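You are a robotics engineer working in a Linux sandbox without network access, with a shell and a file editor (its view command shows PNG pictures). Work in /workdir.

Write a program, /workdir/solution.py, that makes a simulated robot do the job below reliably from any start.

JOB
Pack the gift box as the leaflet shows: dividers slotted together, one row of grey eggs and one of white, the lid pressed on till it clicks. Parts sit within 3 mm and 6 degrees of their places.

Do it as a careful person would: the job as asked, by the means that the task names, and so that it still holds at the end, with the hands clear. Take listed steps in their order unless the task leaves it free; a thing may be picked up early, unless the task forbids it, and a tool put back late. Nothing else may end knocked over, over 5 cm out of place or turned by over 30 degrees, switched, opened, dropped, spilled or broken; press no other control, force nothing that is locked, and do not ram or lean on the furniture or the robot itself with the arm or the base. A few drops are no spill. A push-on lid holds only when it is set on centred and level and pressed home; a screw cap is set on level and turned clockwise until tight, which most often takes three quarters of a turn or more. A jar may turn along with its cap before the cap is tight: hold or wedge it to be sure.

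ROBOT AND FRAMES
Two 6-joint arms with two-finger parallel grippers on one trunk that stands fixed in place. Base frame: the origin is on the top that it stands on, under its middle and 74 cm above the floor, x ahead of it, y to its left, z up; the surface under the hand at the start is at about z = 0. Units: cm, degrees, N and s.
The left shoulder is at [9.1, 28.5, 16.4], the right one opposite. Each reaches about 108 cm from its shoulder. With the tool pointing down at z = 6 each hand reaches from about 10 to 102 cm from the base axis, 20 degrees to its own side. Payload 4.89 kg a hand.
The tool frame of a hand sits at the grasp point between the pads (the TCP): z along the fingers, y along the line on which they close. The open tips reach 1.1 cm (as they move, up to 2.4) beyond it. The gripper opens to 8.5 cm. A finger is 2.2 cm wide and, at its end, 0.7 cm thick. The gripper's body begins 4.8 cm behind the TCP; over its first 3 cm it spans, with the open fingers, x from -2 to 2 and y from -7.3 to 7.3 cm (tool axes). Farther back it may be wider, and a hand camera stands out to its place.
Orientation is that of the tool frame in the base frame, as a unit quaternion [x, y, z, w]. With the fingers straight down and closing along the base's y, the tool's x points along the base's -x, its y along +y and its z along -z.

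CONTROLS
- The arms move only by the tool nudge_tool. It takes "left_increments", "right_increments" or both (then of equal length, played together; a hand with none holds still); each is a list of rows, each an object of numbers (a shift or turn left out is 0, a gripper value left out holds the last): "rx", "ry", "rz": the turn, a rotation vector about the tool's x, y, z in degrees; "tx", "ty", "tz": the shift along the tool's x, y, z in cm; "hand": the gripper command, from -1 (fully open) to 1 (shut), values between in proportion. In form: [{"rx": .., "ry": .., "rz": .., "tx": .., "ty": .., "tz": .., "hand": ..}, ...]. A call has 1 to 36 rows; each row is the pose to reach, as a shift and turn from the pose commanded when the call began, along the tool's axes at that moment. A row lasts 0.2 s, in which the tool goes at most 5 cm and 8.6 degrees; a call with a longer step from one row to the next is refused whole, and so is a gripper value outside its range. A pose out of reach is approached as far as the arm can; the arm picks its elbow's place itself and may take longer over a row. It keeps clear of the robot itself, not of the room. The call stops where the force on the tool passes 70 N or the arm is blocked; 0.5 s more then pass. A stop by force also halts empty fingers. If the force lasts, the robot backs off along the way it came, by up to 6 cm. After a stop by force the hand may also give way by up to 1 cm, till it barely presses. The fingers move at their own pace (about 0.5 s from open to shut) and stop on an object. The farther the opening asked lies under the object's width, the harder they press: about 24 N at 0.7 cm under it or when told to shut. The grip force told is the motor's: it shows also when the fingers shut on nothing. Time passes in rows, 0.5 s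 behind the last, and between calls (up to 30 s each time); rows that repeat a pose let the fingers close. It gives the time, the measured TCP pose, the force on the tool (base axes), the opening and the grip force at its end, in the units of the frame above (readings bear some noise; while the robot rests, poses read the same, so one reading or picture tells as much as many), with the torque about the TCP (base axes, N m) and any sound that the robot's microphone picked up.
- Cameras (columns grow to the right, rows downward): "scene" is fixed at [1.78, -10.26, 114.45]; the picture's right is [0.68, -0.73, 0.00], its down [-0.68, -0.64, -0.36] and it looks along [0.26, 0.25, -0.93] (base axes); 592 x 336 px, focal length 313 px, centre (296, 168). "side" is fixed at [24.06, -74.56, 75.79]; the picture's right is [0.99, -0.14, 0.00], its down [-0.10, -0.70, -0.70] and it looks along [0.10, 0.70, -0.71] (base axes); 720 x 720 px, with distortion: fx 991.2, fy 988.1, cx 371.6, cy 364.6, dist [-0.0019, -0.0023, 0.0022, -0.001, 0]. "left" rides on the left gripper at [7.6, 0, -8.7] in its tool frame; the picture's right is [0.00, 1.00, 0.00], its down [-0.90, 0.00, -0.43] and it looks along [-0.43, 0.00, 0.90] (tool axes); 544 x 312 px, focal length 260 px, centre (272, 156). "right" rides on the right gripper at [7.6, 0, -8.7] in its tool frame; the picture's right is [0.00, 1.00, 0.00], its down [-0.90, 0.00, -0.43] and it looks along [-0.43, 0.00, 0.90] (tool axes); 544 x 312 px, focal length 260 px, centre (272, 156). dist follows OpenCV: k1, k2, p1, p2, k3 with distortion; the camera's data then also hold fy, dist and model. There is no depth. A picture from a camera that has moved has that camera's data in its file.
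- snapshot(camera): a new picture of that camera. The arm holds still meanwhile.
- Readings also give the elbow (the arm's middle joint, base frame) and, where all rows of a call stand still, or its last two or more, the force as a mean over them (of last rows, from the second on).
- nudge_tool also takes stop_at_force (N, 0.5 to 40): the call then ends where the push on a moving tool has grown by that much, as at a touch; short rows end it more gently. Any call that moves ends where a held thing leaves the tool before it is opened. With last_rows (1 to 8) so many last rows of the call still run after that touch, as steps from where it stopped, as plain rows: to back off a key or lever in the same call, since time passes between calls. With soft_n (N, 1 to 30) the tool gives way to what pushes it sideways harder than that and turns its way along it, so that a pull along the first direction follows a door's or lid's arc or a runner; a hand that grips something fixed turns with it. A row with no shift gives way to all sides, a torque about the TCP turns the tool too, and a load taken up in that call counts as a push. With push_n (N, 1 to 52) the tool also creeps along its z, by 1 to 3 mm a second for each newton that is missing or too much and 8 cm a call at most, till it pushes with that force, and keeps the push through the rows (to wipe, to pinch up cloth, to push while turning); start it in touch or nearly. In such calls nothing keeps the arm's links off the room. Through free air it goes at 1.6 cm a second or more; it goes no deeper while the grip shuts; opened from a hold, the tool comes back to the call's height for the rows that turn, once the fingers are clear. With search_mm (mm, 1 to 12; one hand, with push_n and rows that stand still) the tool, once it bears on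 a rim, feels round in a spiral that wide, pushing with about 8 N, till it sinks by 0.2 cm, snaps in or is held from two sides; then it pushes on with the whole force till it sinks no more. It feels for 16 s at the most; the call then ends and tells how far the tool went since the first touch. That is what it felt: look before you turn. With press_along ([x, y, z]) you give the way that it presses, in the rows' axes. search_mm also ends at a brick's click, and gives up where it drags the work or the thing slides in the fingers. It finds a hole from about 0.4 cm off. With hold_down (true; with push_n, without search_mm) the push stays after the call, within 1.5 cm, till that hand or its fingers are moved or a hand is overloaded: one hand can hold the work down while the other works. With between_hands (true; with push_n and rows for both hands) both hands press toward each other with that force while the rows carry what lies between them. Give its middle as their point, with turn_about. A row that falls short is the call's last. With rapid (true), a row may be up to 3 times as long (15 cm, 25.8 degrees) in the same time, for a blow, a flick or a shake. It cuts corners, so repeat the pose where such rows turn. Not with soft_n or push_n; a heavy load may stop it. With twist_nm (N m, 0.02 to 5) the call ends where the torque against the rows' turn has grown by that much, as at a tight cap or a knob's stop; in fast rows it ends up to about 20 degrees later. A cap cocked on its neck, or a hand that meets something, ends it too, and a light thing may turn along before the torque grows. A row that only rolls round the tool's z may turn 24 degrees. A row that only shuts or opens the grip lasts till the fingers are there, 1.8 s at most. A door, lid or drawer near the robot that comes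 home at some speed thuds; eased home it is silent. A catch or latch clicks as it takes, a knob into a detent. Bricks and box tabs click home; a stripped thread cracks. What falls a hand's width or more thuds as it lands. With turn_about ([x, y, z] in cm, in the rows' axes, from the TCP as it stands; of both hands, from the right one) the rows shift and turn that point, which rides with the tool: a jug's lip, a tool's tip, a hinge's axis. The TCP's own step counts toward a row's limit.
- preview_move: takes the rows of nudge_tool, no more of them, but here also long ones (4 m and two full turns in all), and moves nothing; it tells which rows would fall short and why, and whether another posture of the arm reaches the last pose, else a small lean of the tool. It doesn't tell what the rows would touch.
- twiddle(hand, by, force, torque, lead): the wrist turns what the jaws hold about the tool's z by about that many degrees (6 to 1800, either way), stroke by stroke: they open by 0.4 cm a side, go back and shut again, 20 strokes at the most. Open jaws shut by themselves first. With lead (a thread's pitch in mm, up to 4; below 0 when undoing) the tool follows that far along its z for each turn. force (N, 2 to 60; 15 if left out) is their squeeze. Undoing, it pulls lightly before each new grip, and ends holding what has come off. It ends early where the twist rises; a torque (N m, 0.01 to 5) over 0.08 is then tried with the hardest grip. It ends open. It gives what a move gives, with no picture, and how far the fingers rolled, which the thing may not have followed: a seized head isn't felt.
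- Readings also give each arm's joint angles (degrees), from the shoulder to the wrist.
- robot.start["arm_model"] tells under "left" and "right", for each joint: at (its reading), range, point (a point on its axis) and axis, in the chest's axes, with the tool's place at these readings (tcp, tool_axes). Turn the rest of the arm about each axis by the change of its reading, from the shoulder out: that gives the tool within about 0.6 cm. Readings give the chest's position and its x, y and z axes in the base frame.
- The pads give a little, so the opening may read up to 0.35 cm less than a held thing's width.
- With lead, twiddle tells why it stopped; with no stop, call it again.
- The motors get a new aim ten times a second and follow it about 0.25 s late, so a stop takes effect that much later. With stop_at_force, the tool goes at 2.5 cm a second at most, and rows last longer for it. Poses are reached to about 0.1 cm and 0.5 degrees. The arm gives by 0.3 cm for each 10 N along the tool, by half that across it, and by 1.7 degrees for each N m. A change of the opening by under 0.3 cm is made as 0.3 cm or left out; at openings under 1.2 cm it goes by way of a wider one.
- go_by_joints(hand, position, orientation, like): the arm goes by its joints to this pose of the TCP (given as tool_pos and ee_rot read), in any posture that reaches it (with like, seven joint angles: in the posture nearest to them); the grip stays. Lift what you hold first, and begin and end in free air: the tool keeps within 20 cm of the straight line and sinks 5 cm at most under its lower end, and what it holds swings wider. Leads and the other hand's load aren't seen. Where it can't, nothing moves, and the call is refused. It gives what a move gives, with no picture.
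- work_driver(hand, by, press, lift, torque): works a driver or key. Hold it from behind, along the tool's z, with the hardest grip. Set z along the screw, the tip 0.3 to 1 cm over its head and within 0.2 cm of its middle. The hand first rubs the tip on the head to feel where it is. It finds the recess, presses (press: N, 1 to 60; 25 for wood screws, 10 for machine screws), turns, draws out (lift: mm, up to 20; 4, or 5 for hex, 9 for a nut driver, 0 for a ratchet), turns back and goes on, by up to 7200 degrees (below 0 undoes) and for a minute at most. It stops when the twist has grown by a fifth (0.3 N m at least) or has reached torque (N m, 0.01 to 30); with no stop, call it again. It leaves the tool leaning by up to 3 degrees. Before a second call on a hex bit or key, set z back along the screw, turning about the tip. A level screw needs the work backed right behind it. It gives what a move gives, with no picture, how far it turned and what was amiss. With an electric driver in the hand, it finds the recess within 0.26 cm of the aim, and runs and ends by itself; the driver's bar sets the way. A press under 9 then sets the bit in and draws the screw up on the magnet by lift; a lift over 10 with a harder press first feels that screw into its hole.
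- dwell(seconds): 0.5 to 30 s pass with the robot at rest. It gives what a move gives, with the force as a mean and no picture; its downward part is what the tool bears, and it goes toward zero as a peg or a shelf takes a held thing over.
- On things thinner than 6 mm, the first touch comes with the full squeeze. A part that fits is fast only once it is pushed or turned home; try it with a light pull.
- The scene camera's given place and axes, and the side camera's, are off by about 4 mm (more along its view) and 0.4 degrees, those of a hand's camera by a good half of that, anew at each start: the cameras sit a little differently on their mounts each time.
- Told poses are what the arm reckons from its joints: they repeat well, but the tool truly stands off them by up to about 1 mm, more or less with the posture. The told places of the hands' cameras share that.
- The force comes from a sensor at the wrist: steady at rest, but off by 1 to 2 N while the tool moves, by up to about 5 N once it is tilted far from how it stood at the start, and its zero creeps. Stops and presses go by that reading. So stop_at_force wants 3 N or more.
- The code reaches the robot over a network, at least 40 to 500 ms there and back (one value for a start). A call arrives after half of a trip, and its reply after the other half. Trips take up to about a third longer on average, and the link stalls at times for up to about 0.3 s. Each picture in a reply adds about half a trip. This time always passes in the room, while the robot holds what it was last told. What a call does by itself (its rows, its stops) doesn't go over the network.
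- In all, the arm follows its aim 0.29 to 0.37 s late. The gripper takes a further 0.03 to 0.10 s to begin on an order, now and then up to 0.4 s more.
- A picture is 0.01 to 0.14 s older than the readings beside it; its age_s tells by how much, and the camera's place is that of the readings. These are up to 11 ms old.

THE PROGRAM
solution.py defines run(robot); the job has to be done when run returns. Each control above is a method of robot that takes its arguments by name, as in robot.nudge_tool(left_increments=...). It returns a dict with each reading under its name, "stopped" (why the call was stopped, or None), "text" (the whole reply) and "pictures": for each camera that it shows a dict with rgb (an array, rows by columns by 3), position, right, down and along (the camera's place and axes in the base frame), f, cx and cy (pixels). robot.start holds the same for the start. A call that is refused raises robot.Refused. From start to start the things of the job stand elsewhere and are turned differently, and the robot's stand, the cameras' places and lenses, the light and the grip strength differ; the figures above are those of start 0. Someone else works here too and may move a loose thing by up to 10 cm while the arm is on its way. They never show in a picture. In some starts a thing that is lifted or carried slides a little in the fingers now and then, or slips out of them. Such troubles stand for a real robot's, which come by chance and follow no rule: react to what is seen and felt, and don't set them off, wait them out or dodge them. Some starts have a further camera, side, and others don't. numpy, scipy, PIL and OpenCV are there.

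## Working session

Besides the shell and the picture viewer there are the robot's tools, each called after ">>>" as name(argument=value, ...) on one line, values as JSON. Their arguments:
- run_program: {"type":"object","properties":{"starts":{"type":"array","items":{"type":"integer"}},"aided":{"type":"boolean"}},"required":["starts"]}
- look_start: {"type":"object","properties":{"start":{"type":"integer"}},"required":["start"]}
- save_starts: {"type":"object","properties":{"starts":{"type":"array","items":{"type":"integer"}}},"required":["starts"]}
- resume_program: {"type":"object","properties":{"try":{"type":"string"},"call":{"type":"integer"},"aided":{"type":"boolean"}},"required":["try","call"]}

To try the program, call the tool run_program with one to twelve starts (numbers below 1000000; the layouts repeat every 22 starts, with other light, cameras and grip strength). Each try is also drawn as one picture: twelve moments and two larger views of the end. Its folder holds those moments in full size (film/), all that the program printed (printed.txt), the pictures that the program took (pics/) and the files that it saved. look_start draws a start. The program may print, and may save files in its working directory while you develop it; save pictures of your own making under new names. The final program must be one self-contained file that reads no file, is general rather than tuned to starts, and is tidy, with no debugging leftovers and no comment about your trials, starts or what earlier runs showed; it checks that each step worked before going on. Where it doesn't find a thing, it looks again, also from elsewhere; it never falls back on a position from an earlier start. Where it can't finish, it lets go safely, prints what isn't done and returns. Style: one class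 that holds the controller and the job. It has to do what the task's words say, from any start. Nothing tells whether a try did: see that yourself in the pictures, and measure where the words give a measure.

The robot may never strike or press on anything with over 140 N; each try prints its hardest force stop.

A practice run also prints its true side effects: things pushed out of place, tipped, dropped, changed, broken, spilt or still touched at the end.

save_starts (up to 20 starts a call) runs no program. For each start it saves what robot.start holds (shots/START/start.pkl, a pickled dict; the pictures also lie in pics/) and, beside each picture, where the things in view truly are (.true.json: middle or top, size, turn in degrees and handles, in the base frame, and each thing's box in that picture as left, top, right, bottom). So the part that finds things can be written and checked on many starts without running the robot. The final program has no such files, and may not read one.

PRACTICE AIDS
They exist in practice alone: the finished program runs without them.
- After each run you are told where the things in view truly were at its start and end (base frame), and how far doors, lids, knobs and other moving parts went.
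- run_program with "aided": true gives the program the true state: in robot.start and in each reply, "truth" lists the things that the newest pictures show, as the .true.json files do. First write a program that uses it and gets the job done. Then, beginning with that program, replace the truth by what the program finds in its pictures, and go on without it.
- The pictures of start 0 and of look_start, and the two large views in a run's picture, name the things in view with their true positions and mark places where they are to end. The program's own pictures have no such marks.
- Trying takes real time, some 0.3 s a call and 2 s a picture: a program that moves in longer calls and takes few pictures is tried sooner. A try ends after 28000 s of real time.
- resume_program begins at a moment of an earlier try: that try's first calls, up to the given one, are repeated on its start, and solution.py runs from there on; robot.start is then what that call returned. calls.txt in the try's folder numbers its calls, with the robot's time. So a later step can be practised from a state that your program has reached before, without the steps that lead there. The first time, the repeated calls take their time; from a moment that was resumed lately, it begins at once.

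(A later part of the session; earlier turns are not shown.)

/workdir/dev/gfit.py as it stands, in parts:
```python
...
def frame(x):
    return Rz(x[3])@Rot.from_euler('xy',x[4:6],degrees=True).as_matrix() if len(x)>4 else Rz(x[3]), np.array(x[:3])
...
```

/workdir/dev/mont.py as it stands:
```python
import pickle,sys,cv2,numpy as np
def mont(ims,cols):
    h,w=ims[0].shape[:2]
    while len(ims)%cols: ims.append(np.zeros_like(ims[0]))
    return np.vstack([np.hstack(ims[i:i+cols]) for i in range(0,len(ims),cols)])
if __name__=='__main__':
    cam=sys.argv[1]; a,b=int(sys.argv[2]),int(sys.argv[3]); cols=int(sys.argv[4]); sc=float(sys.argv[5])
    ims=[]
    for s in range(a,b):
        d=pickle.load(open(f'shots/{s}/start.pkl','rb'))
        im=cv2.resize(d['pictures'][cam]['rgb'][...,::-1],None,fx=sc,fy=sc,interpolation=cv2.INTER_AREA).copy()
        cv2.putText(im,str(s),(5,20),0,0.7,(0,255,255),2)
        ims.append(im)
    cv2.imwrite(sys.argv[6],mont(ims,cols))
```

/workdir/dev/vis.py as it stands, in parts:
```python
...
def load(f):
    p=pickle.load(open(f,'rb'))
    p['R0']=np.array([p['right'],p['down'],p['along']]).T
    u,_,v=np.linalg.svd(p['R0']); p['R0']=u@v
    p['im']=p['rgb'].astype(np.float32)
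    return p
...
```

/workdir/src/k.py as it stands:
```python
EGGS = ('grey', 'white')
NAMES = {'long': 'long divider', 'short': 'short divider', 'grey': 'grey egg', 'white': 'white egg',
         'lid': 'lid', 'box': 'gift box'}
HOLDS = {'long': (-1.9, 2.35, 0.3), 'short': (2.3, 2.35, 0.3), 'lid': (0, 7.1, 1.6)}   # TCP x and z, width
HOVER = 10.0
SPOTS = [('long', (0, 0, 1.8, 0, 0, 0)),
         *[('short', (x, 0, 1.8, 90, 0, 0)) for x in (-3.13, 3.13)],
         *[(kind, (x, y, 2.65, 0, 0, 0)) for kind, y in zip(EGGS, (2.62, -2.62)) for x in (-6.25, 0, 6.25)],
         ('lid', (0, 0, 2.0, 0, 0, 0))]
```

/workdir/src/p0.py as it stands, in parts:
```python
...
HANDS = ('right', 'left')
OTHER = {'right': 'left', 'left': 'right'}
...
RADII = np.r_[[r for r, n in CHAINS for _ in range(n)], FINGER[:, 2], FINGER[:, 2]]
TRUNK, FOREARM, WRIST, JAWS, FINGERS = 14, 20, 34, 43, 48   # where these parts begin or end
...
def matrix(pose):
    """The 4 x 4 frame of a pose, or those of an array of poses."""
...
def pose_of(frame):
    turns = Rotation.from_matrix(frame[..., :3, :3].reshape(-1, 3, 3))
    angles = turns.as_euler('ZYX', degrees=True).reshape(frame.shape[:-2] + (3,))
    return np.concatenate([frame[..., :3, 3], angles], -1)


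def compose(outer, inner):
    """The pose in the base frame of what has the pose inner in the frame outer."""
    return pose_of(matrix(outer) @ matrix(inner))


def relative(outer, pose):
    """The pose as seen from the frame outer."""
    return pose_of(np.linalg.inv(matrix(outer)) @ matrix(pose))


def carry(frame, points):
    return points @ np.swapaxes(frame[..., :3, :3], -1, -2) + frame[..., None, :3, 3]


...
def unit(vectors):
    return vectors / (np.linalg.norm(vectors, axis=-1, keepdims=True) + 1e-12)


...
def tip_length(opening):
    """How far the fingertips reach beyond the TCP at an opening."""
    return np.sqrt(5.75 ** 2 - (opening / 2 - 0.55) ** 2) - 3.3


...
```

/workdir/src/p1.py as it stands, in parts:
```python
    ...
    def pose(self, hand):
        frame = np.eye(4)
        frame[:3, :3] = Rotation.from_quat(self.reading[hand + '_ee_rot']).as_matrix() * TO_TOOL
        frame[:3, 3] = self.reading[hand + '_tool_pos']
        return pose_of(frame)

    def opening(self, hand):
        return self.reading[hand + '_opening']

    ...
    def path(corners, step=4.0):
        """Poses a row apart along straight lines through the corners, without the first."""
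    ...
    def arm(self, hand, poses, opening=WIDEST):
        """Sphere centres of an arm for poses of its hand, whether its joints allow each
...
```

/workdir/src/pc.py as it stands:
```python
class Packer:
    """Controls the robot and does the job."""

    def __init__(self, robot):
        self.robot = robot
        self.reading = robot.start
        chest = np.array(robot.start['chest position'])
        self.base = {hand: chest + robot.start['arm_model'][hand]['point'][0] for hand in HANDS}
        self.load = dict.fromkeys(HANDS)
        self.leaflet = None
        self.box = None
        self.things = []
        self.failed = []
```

```bash
cd /workdir; cat > dev/sh.py <<'E'
import sys,pickle,cv2,numpy as np
sys.path.insert(0,'/workdir/dev')
from mont import mont
def shots(run): return pickle.load(open(f'/workdir/runs/{run}/shots.pkl','rb'))
def bgr(p): return cv2.imdecode(p['png'],1)[...,::-1].copy()
if __name__=='__main__':
    out,cols,sc=sys.argv[1],int(sys.argv[2]),float(sys.argv[3]); ims=[]
    for a in sys.argv[4:]:
        run,idx=a.split(':'); s=shots(run)
        if not idx: print(run,' '.join(f"{i}:{p['label']}" for i,p in enumerate(s))); continue
        for i in idx.split(','):
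            for p in ([s[int(i)]] if i.isdigit() else [p for p in s if p['label']==i]):
                im=cv2.resize(bgr(p),None,fx=sc,fy=sc,interpolation=cv2.INTER_AREA if sc<1 else cv2.INTER_CUBIC); cv2.putText(im,f"{run[4:]} {i} {p['label']}",(4,14),0,.45,(0,255,255),1); ims.append(im)
    if ims: cv2.imwrite(out,mont(ims,cols))
E
python dev/sh.py /tmp/a.png 3 1 009_start5: 009_start11: | cut -c1-700; sed -n 30,48p runs/009_start11/calls.txt | tr '\n' ';'; python dev/sh.py /tmp/a.png 3 1 009_start5:setback 009_start11:setback,0hover,0gripped,0lifted,0after
```

```text
009_start5 0:survey 1:survey 2:survey 3:survey 4:survey 5:survey 6:survey 7:cal0 8:cal1 9:cal2 10:cal3 11:0hover 12:0gripped 13:0lifted 14:0over 15:0near 16:0down 17:0after 18:1hover 19:1gripped 20:1lifted 21:setback 22:setback 23:1hover 24:1gripped 25:1lifted 26:1over 27:1near 28:1down 29:1after 30:2hover 31:2gripped 32:2lifted 33:setback 34:setback 35:2hover 36:2gripped 37:2lifted 38:setback 39:setback 40:2hover 41:2gripped 42:2lifted 43:2over 44:setback 45:setback 46:3hover 47:3gripped 48:3lifted 49:3over 50:3near 51:3down 52:3after 53:4hover 54:4gripped 55:4lifted 56:setback 57:setback 58:4hover 59:4gripped 60:4lifted 61:4over 62:4near 63:4down 64:4after 65:5hover 66:5gripped 67:5lifted 
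009_start11 0:survey 1:survey 2:survey 3:survey 4:survey 5:survey 6:survey 7:cal0 8:cal1 9:cal2 10:setback 11:setback 12:0hover 13:0gripped 14:0lifted 15:setback 16:setback 17:0hover 18:0gripped 19:0lifted 20:0over 21:0near 22:0down 23:0after 24:1hover 25:1gripped 26:1lifted 27:1over 28:1near 29:1down 30:1after 31:2hover 32:2gripped 33:2lifted 34:2over 35:2near 36:2down 37:2after 38:3hover 39:3gripped 40:3lifted 41:3over 42:3near 43:3down 44:3after 45:4hover 46:4gripped 47:4lifted 48:4over 49:4near 50:4down 51:4after 52:5hover 53:5gripped 54:5lifted 55:5over 56:5near 57:5down 58:5after 59:6hover 60:6gripped 61:6lifted 62:6over 63:6near 64:6down 65:6after 66:7hover 67:7gripped 68:7lifted 69:7
30 54.6 s nudge_tool;31 56.1 s nudge_tool;32 56.4 s snapshot;33 58.8 s nudge_tool;34 59.1 s snapshot;35 61.1 s nudge_tool;36 63.6 s nudge_tool;37 63.9 s snapshot;38 64.3 s snapshot;39 65.9 s nudge_tool;40 67.9 s nudge_tool;41 68.2 s snapshot;42 70.3 s nudge_tool;43 73.3 s nudge_tool;44 74.7 s nudge_tool;45 75.0 s snapshot;46 77.4 s nudge_tool;47 77.7 s snapshot;48 80.4 s nudge_tool;
```

View /tmp/a.png

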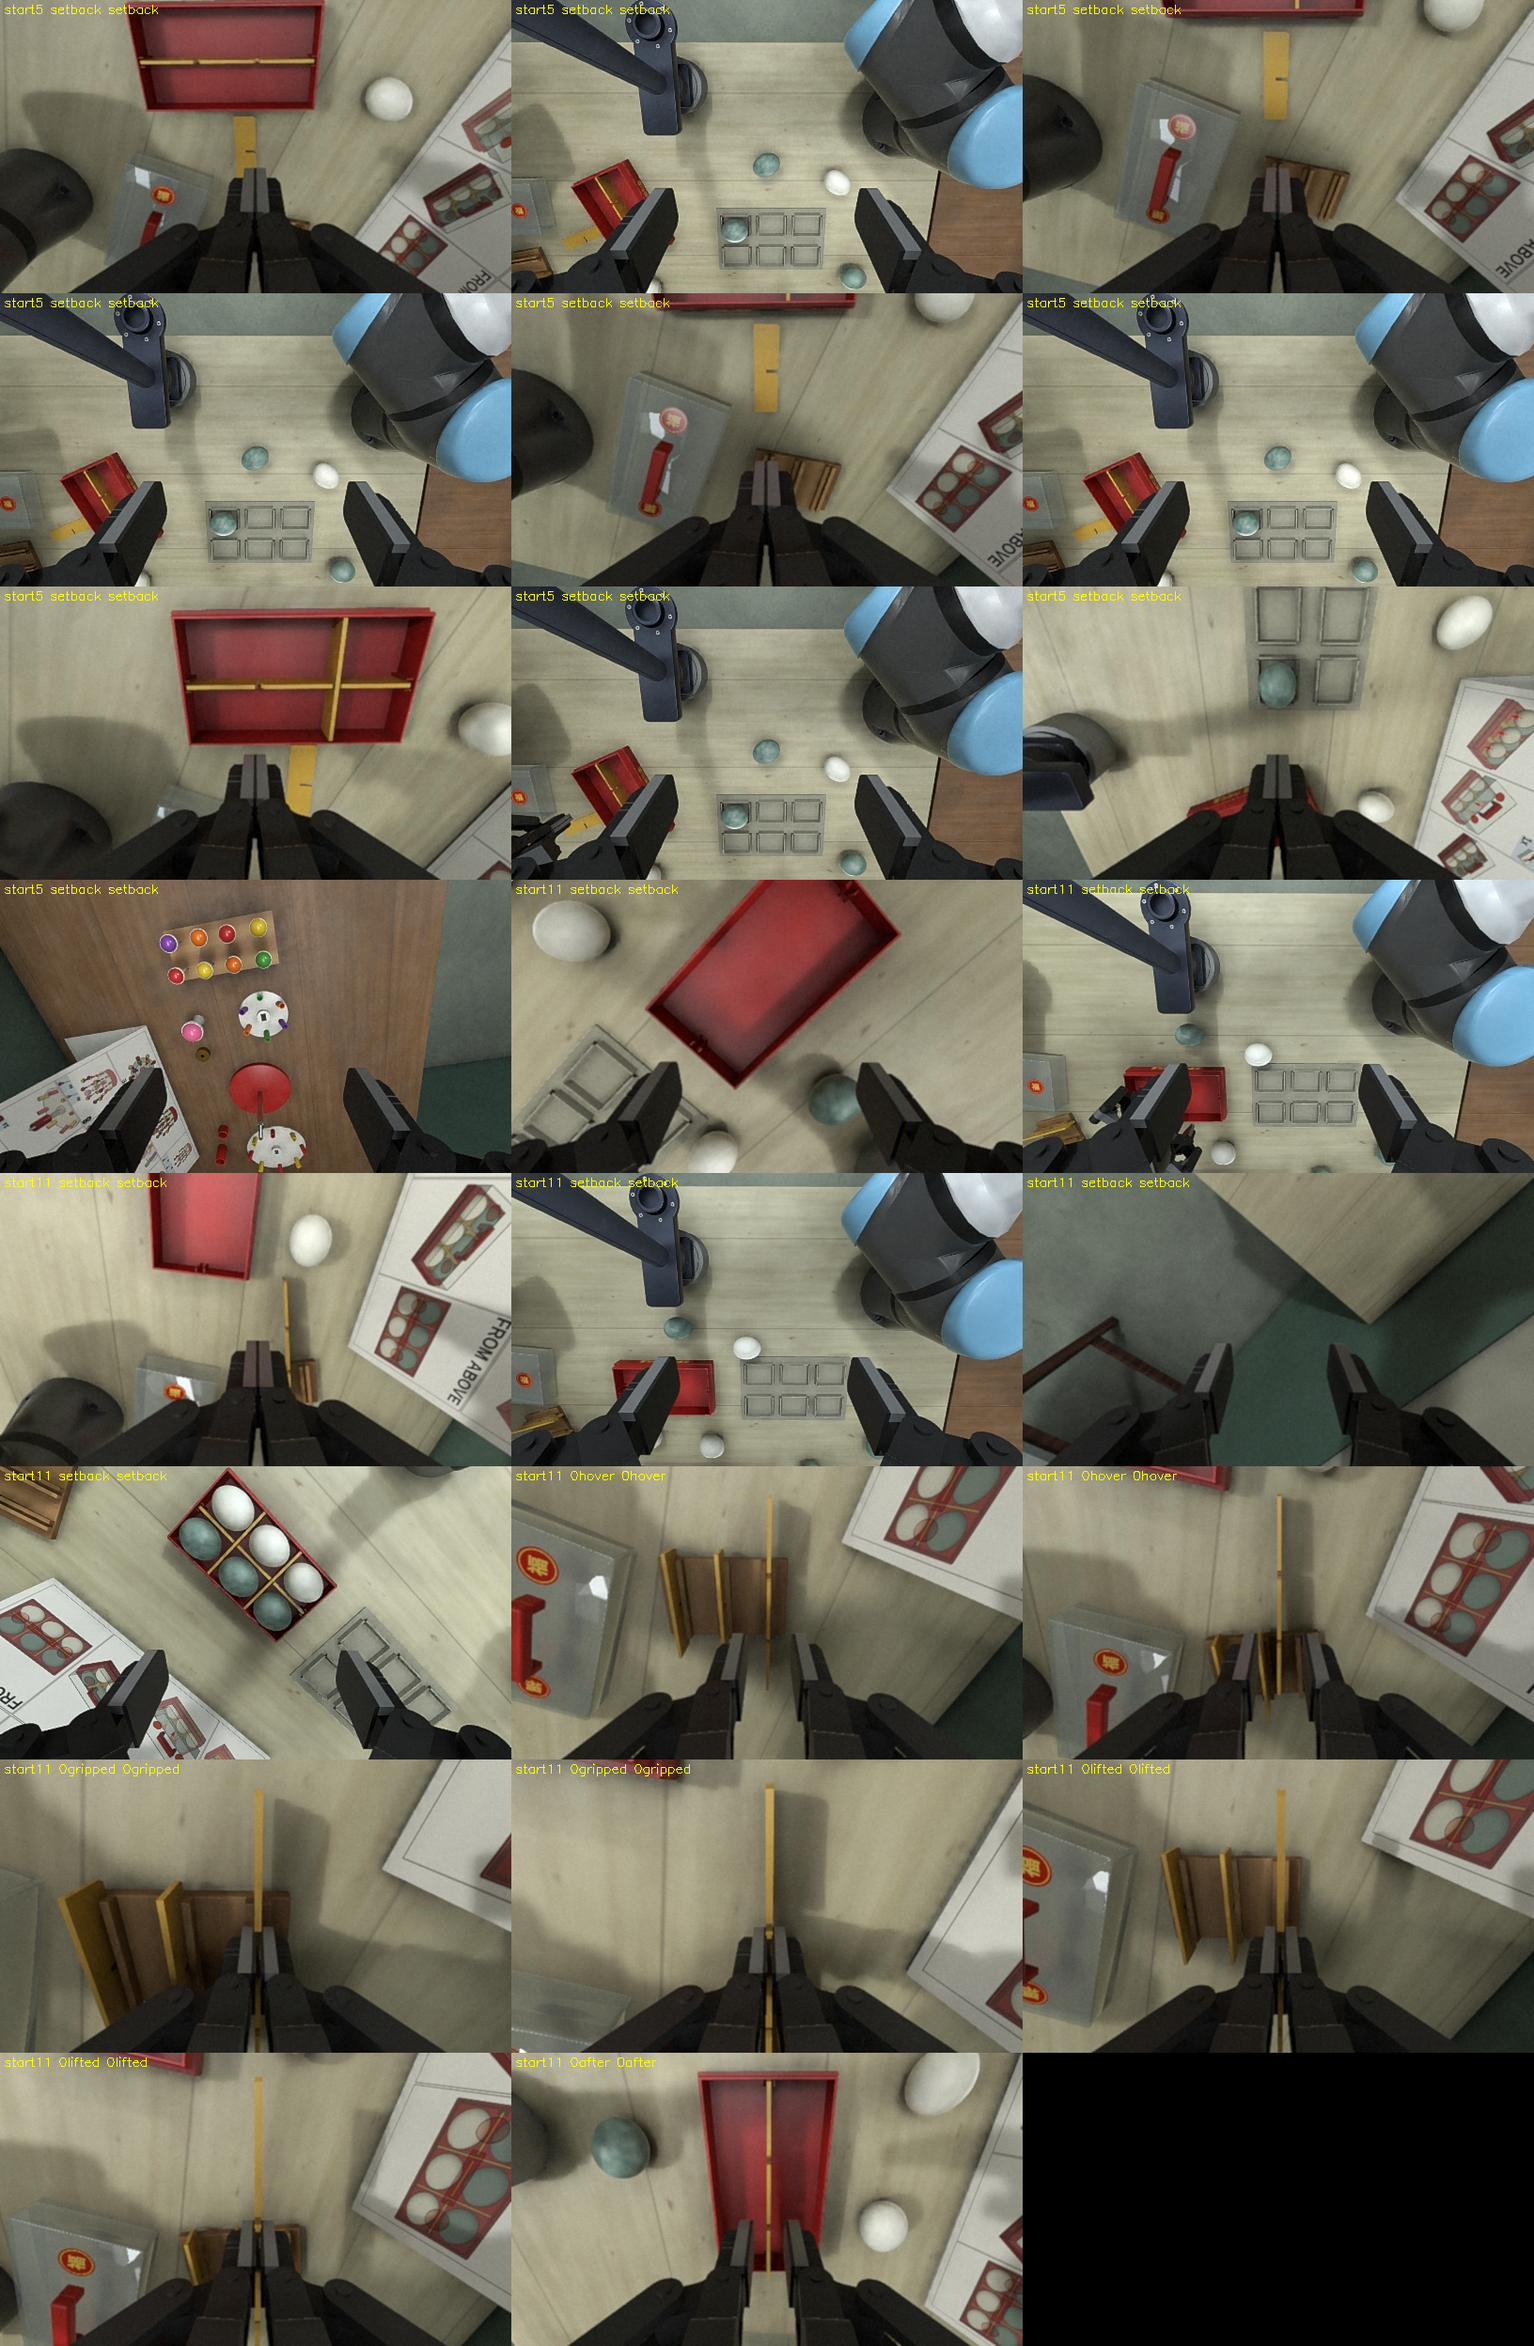

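```bash
cd /workdir; python - <<'E'
import sys; sys.path.insert(0,'dev')
from sh import *
ims=[]
for run,labs in (('009_start5',['0gripped','0lifted','0near']),('009_start8',['0lifted','0over','0near']),('009_start4',['0near','0down']),('009_start7',['2lifted','2over','2near'])):
    s=shots(run)
    for l in labs:
        p=[p for p in s if p['label']==l][-1]; im=bgr(p)[:,247:297]
        im=(255*(im/255.)**0.6).astype(np.uint8)
        im=cv2.resize(im,None,fx=3,fy=3,interpolation=cv2.INTER_CUBIC); cv2.putText(im,run[9:]+' '+l,(2,14),0,.5,(255,255,0),1); ims.append(im)
cv2.imwrite('/tmp/a.png',np.hstack(ims))
E
```

```text
(no output)
```

View /tmp/a.png

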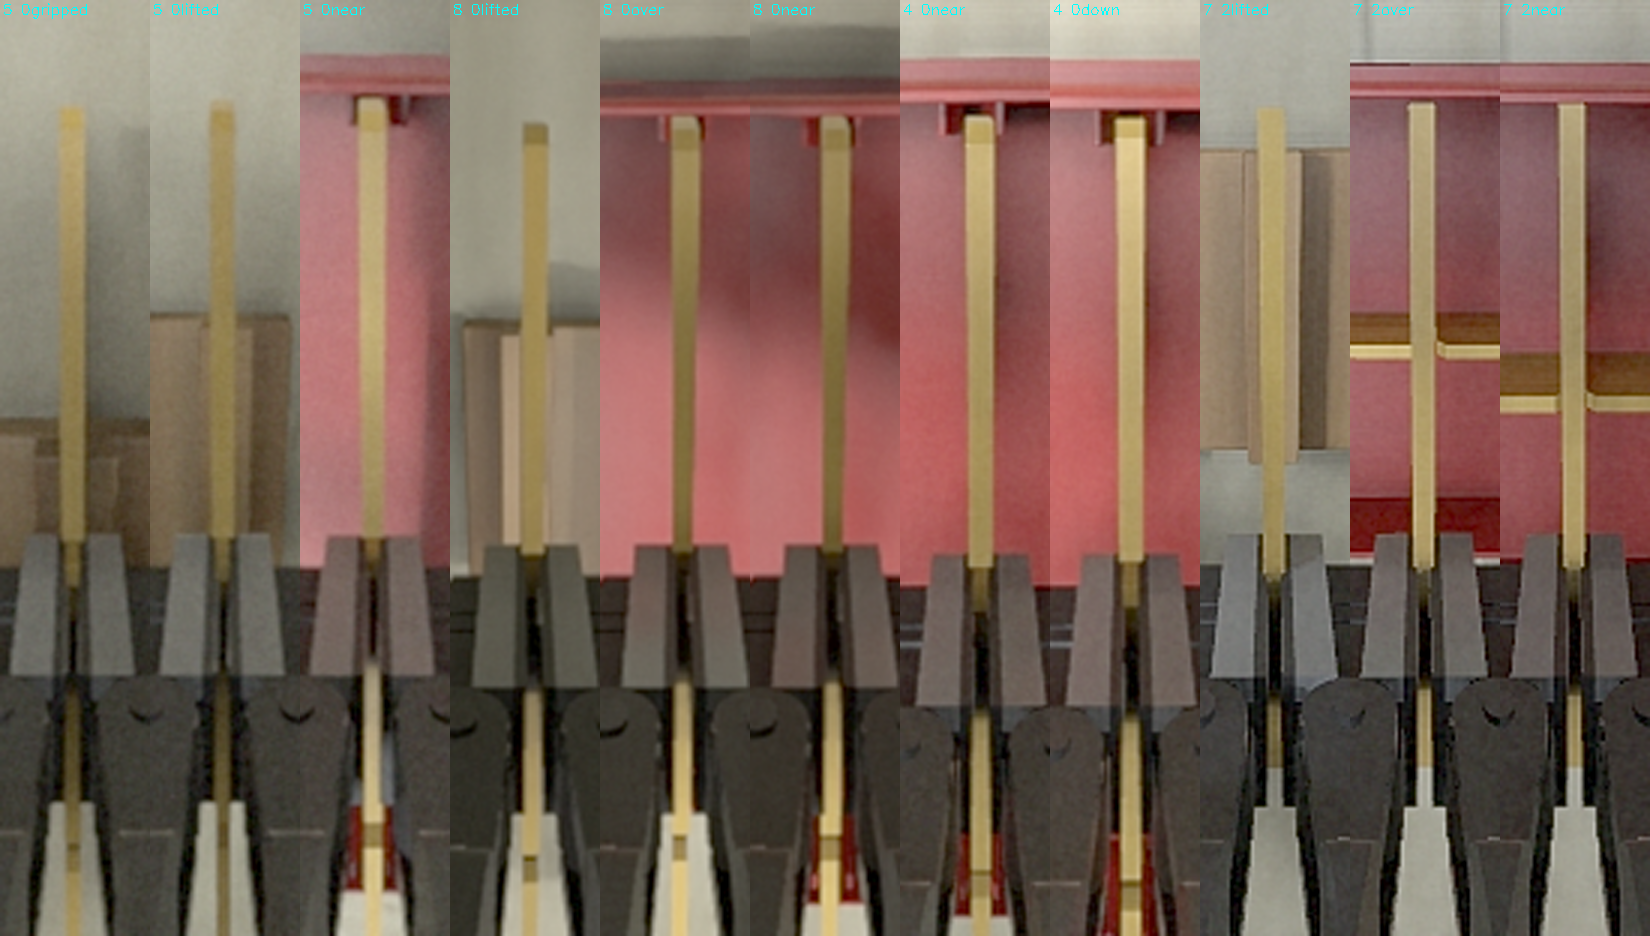

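```bash
cd /workdir/src; cat > p2.py <<'E'
    # ------------------------------------------------------------------ seeing

    def look(self, hand):
        """A picture from a hand's camera, balanced so that the work top is grey."""
        shot = self.robot.snapshot(camera=hand)['pictures'][hand]
        rgb = shot['rgb'].astype(np.float32)
        picture = SimpleNamespace(hand=hand, pose=self.pose(hand), f=shot['f'],
                                  centre=np.array([shot['cx'], shot['cy']]) - 0.5)
        rows, columns = np.indices(rgb.shape[:2])
        flat = (np.dstack([columns, rows]) - picture.centre) / picture.f
        picture.rays = unit(np.dstack([flat, np.ones(rows.shape)])).astype(np.float32)
        picture.seen = ~self.robot_mask(picture)
        colours = cv2.blur(rgb, (5, 5))[picture.seen][::7]
        colours = colours[(colours.min(1) > 50) & (colours.max(1) < 245)]
        tints = np.log(colours / colours[:, 1:2])
        for radius in (0.2, 0.12, 0.08, 0.05)[0 if picture.pose[2] > 30 else 2:]:
            near = np.linalg.norm(tints - self.tint[hand], axis=1) < radius
            if near.sum() > 2000:
                self.tint[hand] = np.median(tints[near], axis=0)
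        picture.rgb = (rgb / np.exp(self.tint[hand])).astype(np.float32)
        return picture

    def camera(self, picture):
        return matrix(picture.pose) @ self.mount[picture.hand]

    def project(self, picture, points):
        """Pixels and depths of points given in the base frame."""
        local = carry(np.linalg.inv(self.camera(picture)), points)
        depth = np.maximum(local[..., 2], 0.5)
        return local[..., :2] / depth[..., None] * picture.f + picture.centre, depth

    def on_level(self, picture, height):
        """For each pixel, the point where its ray comes down to a height."""
        camera = self.camera(picture)
        rays = picture.rays @ camera[:3, :3].T
        return camera[:3, 3] + rays * (camera[2, 3] - height) / np.maximum(-rays[..., 2:], 0.01)

    def cover(self, picture, points):
        """The pixels within the outline of some points."""
        mask = np.zeros(picture.rays.shape[:2], np.uint8)
        cv2.fillConvexPoly(mask, cv2.convexHull(self.project(picture, points)[0].round().astype(np.int32)), 1)
        return mask > 0

    def robot_mask(self, picture):
        """The pixels in which the robot hides the work top."""
        hand, other = picture.hand, OTHER[picture.hand]
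        post = np.r_[np.linspace((-11, 0, 8.6), (6, 0, 8.6), 6), np.linspace((0, 0, 3), (-16, 0, 74), 20)]
        centres = np.r_[self.arm(hand, picture.pose)[0][0, :WRIST - 4], post,
                        self.arm(other, self.pose(other), self.opening(other))[0][0]]
        radii = np.r_[RADII[:WRIST - 4], [3.5] * len(post), RADII] * 1.1
        centres = carry(np.linalg.inv(self.camera(picture)), centres)
        limit = np.sqrt(np.maximum((centres ** 2).sum(1) - radii ** 2, 1))
        coarse = (picture.rays[1::2, 1::2] @ (centres.T / limit).astype(np.float32)).max(-1) > 1
        mask = cv2.resize(coarse.astype(np.uint8), picture.rays.shape[1::-1]) > 0
        half, tip = self.opening(hand) / 2, tip_length(self.opening(hand))
        pad = [(half - 0.1, -tip - 0.15), (half + 1.0, -tip - 0.15), (half + 1.7, 2.5 - tip), (half - 0.1, 4.5 - tip)]
        link = [(half - 0.2, 3.6 - tip), (half + 2.6, 3.0 - tip), (7.6, 5.0), (0.8, 6.0)]
        for side in (-1, 1):
            for outline, depth in ((pad, 1.2), (link, 1.9)):
                corners = [(x, side * y, z) for x in (-depth, depth) for y, z in outline]
                mask |= self.cover(picture, carry(matrix(picture.pose), np.array(corners)))
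        return mask

E
cat > ../dev/offline.py <<'E'
import sys,pickle,glob,time,cv2; sys.path[:0]=['/workdir','/workdir/dev']
import numpy as np
from types import SimpleNamespace as NS
import solution as S
from sh import shots,bgr
from mont import mont
np.set_printoptions(suppress=True,linewidth=200,precision=2)
RUNS=[r.split('/')[-2] for r in sorted(glob.glob('/workdir/runs/*/shots.pkl')) if not r.split('/')[-2].startswith('007')]
class R:
    def __init__(s): s.start=pickle.load(open('/workdir/shots/0/start.pkl','rb'))
    def snapshot(s,camera): return {'pictures':{camera:dict(s.shot,rgb=cv2.imdecode(s.shot['png'],1))}}
def packer(): return S.Packer(R())
def pic(p,shot):
    p.robot.shot=shot; p.reading=shot['reading']; q=p.look(shot['hand']); q.label=shot['label']; q.truth=[t for t in map(S.true_thing,shot['reading'].get('truth') or []) if t]; q.shot=shot; return q
def show(q,scale=1): return np.clip(q.rgb[...,::-1]*scale,0,255).astype(np.uint8).copy()
E
python - <<'E'
s=open('pc.py').read()
s=s.replace("        self.load =","""        self.mount = {}
        for hand in HANDS:
            shot, camera = robot.start['pictures'][hand], np.eye(4)
            camera[:3] = np.transpose([shot[key] for key in ('right', 'down', 'along', 'position')])
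            self.mount[hand] = matrix(relative(self.pose(hand), pose_of(camera)))
        self.tint = dict.fromkeys(HANDS, np.array([0.05, 0, -0.2]))
        self.load =""")
open('pc.py','w').write(s)
E
cat > build.sh <<'E'
cd /workdir/src; cat p0.py k.py pc.py p1.py p2.py p3.py stub.py > ../solution.py
E
sh build.sh; cd ..; cat > /tmp/v.py <<'E'
import sys; sys.path.insert(0,'/workdir/dev')
from offline import *
ims=[]
for run,idx in (('009_start5',[0,1,3,4,6,13,22,47,-3]),('009_start7',[0,2,5])):
    p=packer(); s=shots(run)
    for i in idx:
        q=pic(p,s[i]); im=show(q); c,_=cv2.findContours((~q.seen).astype(np.uint8),cv2.RETR_LIST,cv2.CHAIN_APPROX_NONE); cv2.drawContours(im,c,-1,(255,0,255),1); ims.append(im)
print(p.mount)
cv2.imwrite('/tmp/a.png',mont(ims,3))
E
python /tmp/v.py
```

```text
{'right': array([[ 0.  ,  0.9 ,  0.43, -7.49],
       [ 1.  , -0.  , -0.  ,  0.07],
       [-0.  ,  0.43, -0.9 ,  8.68],
       [ 0.  ,  0.  ,  0.  ,  1.  ]]), 'left': array([[ 0.  ,  0.9 ,  0.43, -7.66],
       [ 1.  , -0.  , -0.  ,  0.02],
       [-0.  ,  0.43, -0.9 ,  8.69],
       [ 0.  ,  0.  ,  0.  ,  1.  ]])}
```

View /tmp/a.png

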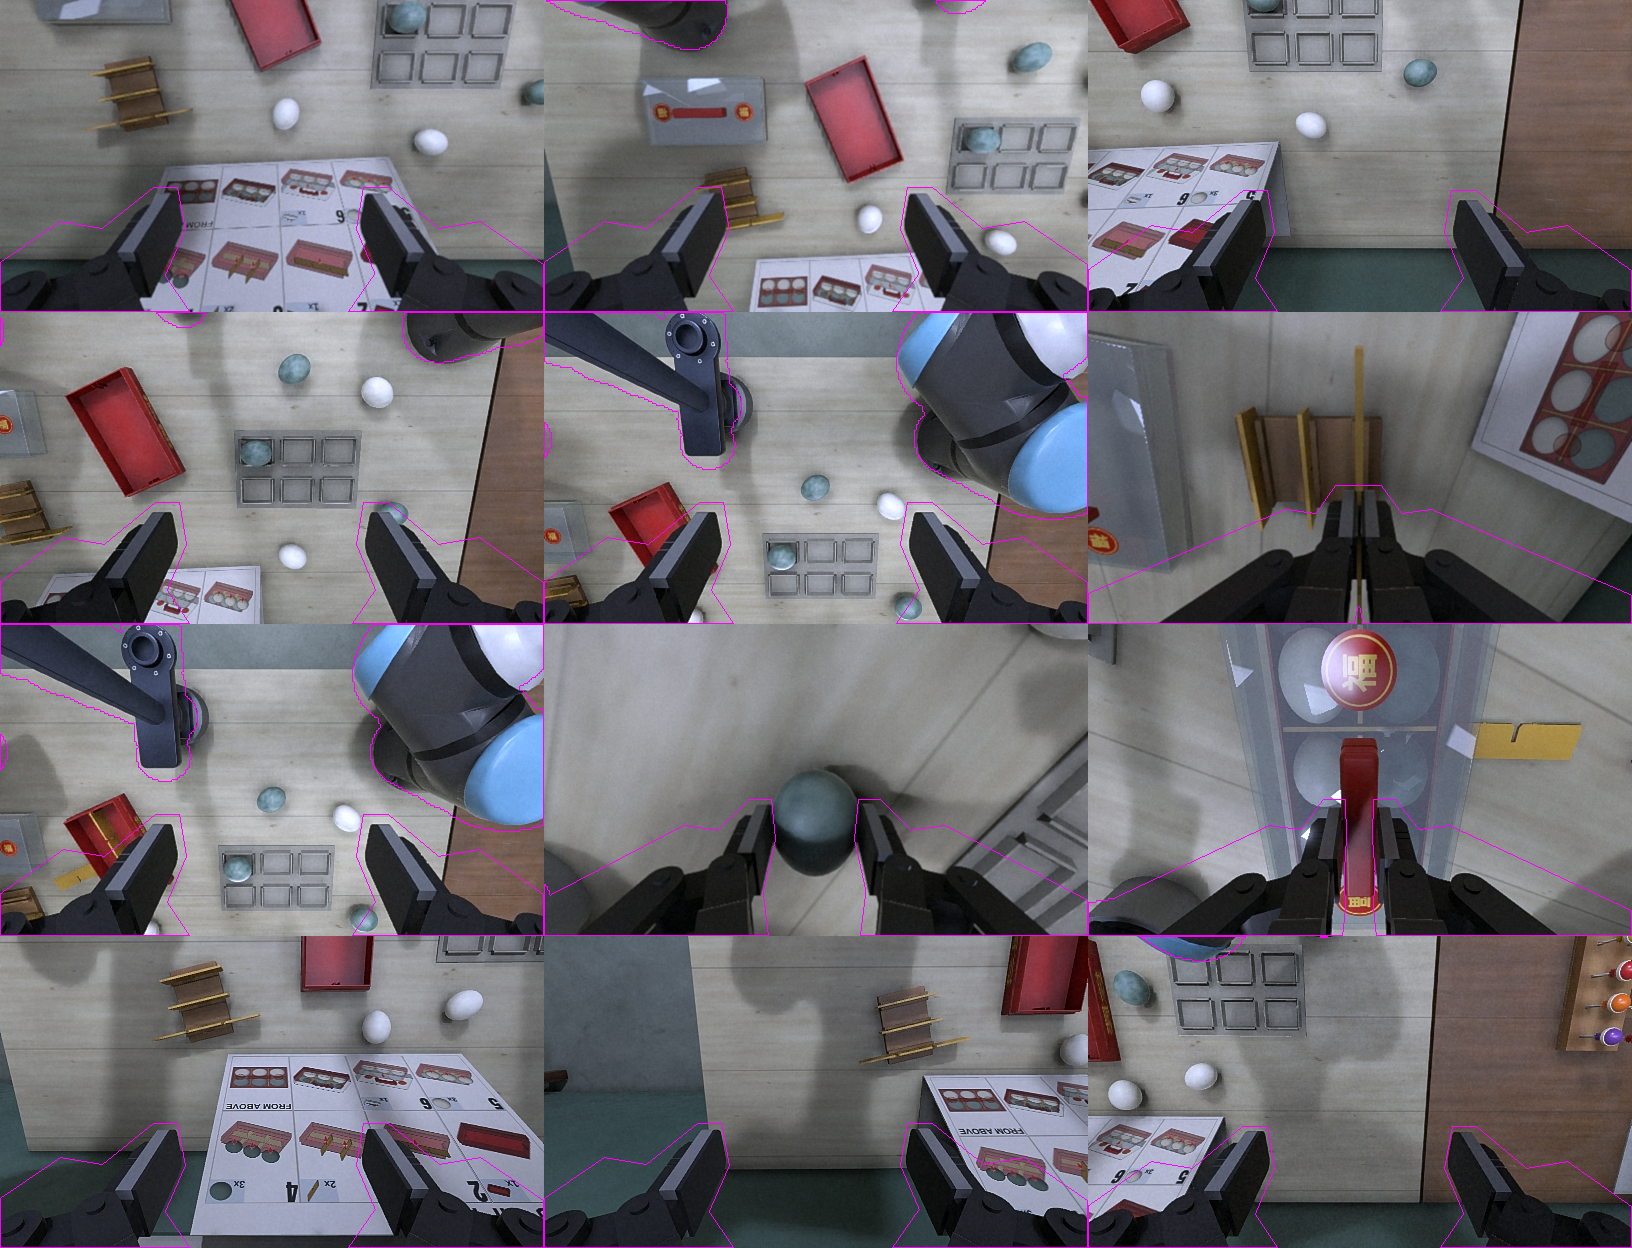

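```bash
cd /workdir; python - <<'E'
s=open('src/p2.py').read()
s=s.replace("link = [(half - 0.2, 3.6 - tip), (half + 2.6, 3.0 - tip), (7.6, 5.0), (0.8, 6.0)]","link = [(half - 0.2, 3.8 - tip), (half + 2.3, 3.7 - tip), (half / 2 + 4.2, 5.3), (0.8, 6.0)]").replace("(link, 1.9)","(link, 1.5)")
open('src/p2.py','w').write(s)
E
sh src/build.sh; cat > /tmp/v.py <<'E'
import sys; sys.path.insert(0,'/workdir/dev')
from offline import *
from collections import defaultdict
D=defaultdict(list)
g=lambda xs,ys,z:np.array([(x,y,z) for x in xs for y in ys],float)
L=np.linspace
P={'long':g(L(-8,8,17),[0],1.0),'short':g(L(-4,4,9),[0],1.0),'grey':g(L(-1.3,1.3,4),L(-1.2,1.2,4),0),'white':g(L(-1.3,1.3,4),L(-1.2,1.2,4),0),'box':g(L(-8,8,6),L(-4,4,4),2.5),'lid':g(L(-3,3,6),[0],5.9)}
for run in RUNS:
    p=packer()
    for s in shots(run):
        if not (s['label'] in('survey','cal0','cal1','0hover','0near') or s['label'][1:] in ('hover','lifted','near')): continue
        q=pic(p,s); im=cv2.GaussianBlur(q.rgb,(0,0),0.8)+6; F=np.dstack([np.log(im[...,0]/im[...,1]),np.log(im[...,1]/im[...,2]),im[...,2]/np.median(im[...,2][q.seen])])
        def add(name,pose,pts):
            uv,d=p.project(q,S.carry(S.matrix(pose),pts)); uv=uv.round().astype(int); ok=(uv>=0).all(1)&(uv<[544,312]).all(1); uv=uv[ok]; uv=uv[q.seen[uv[:,1],uv[:,0]]]
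            D[name+('_far' if s['label']=='survey' else '')]+=list(F[uv[:,1],uv[:,0]])
        for t in q.truth:
            if t.kind in P and not (t.kind=='box' and s['label'][0] in '123456789') and s['label'][0]!='9' and not(t.kind in('long','short') and (s['label'][0] in '3456789')): add(t.kind,t.pose,P[t.kind])
            if t.kind=='lid' and s['label']!='9near': add('lidtop',t.pose,g(L(-8,8,6),[-3.5,3.5],3.8)); add('sticker',t.pose,g([-7.8,7.8,-5.9,5.9],[-.5,.5],3.85)); add('handle',t.pose,P['lid'])
            if t.kind=='leaflet': add('leaf',S.compose(t.pose,(0,0,0,0,-54,0)),g([.8,1.2],L(-19,19,12),0))
        for t in s['reading']['truth']:
            pose=np.r_[t['centre'],t['yaw'],0,0]
            if t['name']=='egg flat': add('flat',pose,g(L(-10,10,6),L(-6,6,4),0))
            if t['name']=='divider stand': add('stand',pose,g(L(-3,3,4),[-2.1,2.1],0))
        if s['label']=='survey': add('table',np.zeros(6),g(L(5,45,10),L(-40,50,12),0))
for k in sorted(D):
    v=np.array(D[k]); print('%-12s %5d'%(k,len(v)),*[np.percentile(v[:,i],[2,10,50,90,98]) for i in range(3)])
E
python /tmp/v.py
```

```text
box            923 [-0.21 -0.18  0.56  0.91  1.11] [-0.19 -0.17 -0.14 -0.06  0.01] [0.15 0.3  0.54 0.97 1.57]
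box_far       1011 [0.43 0.55 0.83 1.17 1.76] [-0.19 -0.18 -0.15 -0.09  0.03] [0.09 0.23 0.5  0.78 0.86]
flat          1351 [-0.1  -0.03 -0.02 -0.    0.01] [-0.08 -0.07 -0.04  0.    0.04] [0.32 0.5  0.8  1.08 1.24]
flat_far       598 [-0.16 -0.03 -0.02 -0.01  0.  ] [-0.08 -0.07 -0.05 -0.03 -0.01] [0.54 0.66 0.88 1.11 1.23]
grey          4553 [-0.23 -0.21 -0.19 -0.15 -0.1 ] [-0.14 -0.12 -0.09 -0.03  0.01] [0.31 0.46 0.79 1.14 1.35]
grey_far      1418 [-0.23 -0.22 -0.19 -0.17 -0.16] [-0.13 -0.12 -0.1  -0.07 -0.05] [0.66 0.77 1.   1.27 1.43]
handle         288 [0.23 0.72 1.07 1.25 1.34] [-0.18 -0.14 -0.09 -0.01  0.05] [0.12 0.23 0.39 0.64 1.02]
handle_far     131 [0.68 0.79 1.09 1.26 1.32] [-0.16 -0.15 -0.09  0.01  0.18] [0.13 0.25 0.38 0.77 0.84]
leaf          1286 [-0.04 -0.04 -0.03 -0.02 -0.01] [-0.15 -0.14 -0.13 -0.1  -0.08] [0.76 1.   1.34 1.63 1.82]
leaf_far       626 [-0.04 -0.03 -0.03 -0.02 -0.02] [-0.15 -0.14 -0.13 -0.12 -0.11] [1.1  1.25 1.49 1.79 2.01]
lid            174 [0.43 0.87 1.08 1.21 1.32] [-0.14 -0.13 -0.08 -0.02  0.04] [0.23 0.27 0.39 0.57 0.66]
lid_far        131 [0.68 0.79 1.09 1.26 1.32] [-0.16 -0.15 -0.09  0.01  0.18] [0.13 0.25 0.38 0.77 0.84]
lidtop         619 [-0.09 -0.08 -0.05 -0.04  0.08] [-0.16 -0.13 -0.1  -0.06 -0.05] [0.52 0.87 1.04 1.28 1.72]
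lidtop_far     284 [-0.08 -0.07 -0.05 -0.04 -0.04] [-0.18 -0.12 -0.09 -0.07 -0.06] [0.79 0.84 0.99 1.35 1.95]
long           989 [0.03 0.11 0.17 0.5  0.62] [0.02 0.15 0.4  0.83 1.  ] [0.15 0.22 0.59 0.94 1.26]
long_far       606 [0.09 0.11 0.17 0.21 0.23] [0.18 0.24 0.4  0.62 0.72] [0.28 0.35 0.55 0.84 1.03]
short         1353 [0.1  0.14 0.17 0.29 0.54] [0.11 0.24 0.44 0.7  0.98] [0.16 0.24 0.59 0.82 0.98]
short_far      687 [0.06 0.12 0.17 0.22 0.26] [0.11 0.2  0.41 0.65 0.75] [0.2  0.32 0.53 0.88 1.2 ]
stand          776 [0.12 0.17 0.22 0.24 0.25] [-0.02  0.1   0.2   0.27  0.3 ] [0.29 0.38 0.56 0.77 0.88]
stand_far      268 [0.13 0.15 0.21 0.24 0.26] [-0.    0.04  0.19  0.3   0.47] [0.3  0.33 0.42 0.7  0.78]
sticker        465 [0.11 0.39 0.84 1.37 1.59] [-0.16 -0.06  0.32  0.57  0.74] [0.13 0.17 0.34 0.7  1.32]
sticker_far    191 [0.21 0.33 0.65 0.9  1.22] [-0.15 -0.01  0.27  0.64  0.89] [0.13 0.22 0.43 0.89 1.48]
table_far     3826 [-0.07 -0.02  0.    0.22  1.06] [-0.16 -0.09 -0.01  0.02  0.24] [0.28 0.59 1.07 1.36 1.6 ]
white         3737 [-0.06 -0.05 -0.04 -0.02  0.  ] [-0.15 -0.14 -0.11 -0.05 -0.01] [0.49 0.82 1.41 1.82 2.07]
white_far     1889 [-0.06 -0.05 -0.04 -0.02 -0.01] [-0.17 -0.14 -0.12 -0.09 -0.06] [1.13 1.36 1.7  2.02 2.28]
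```

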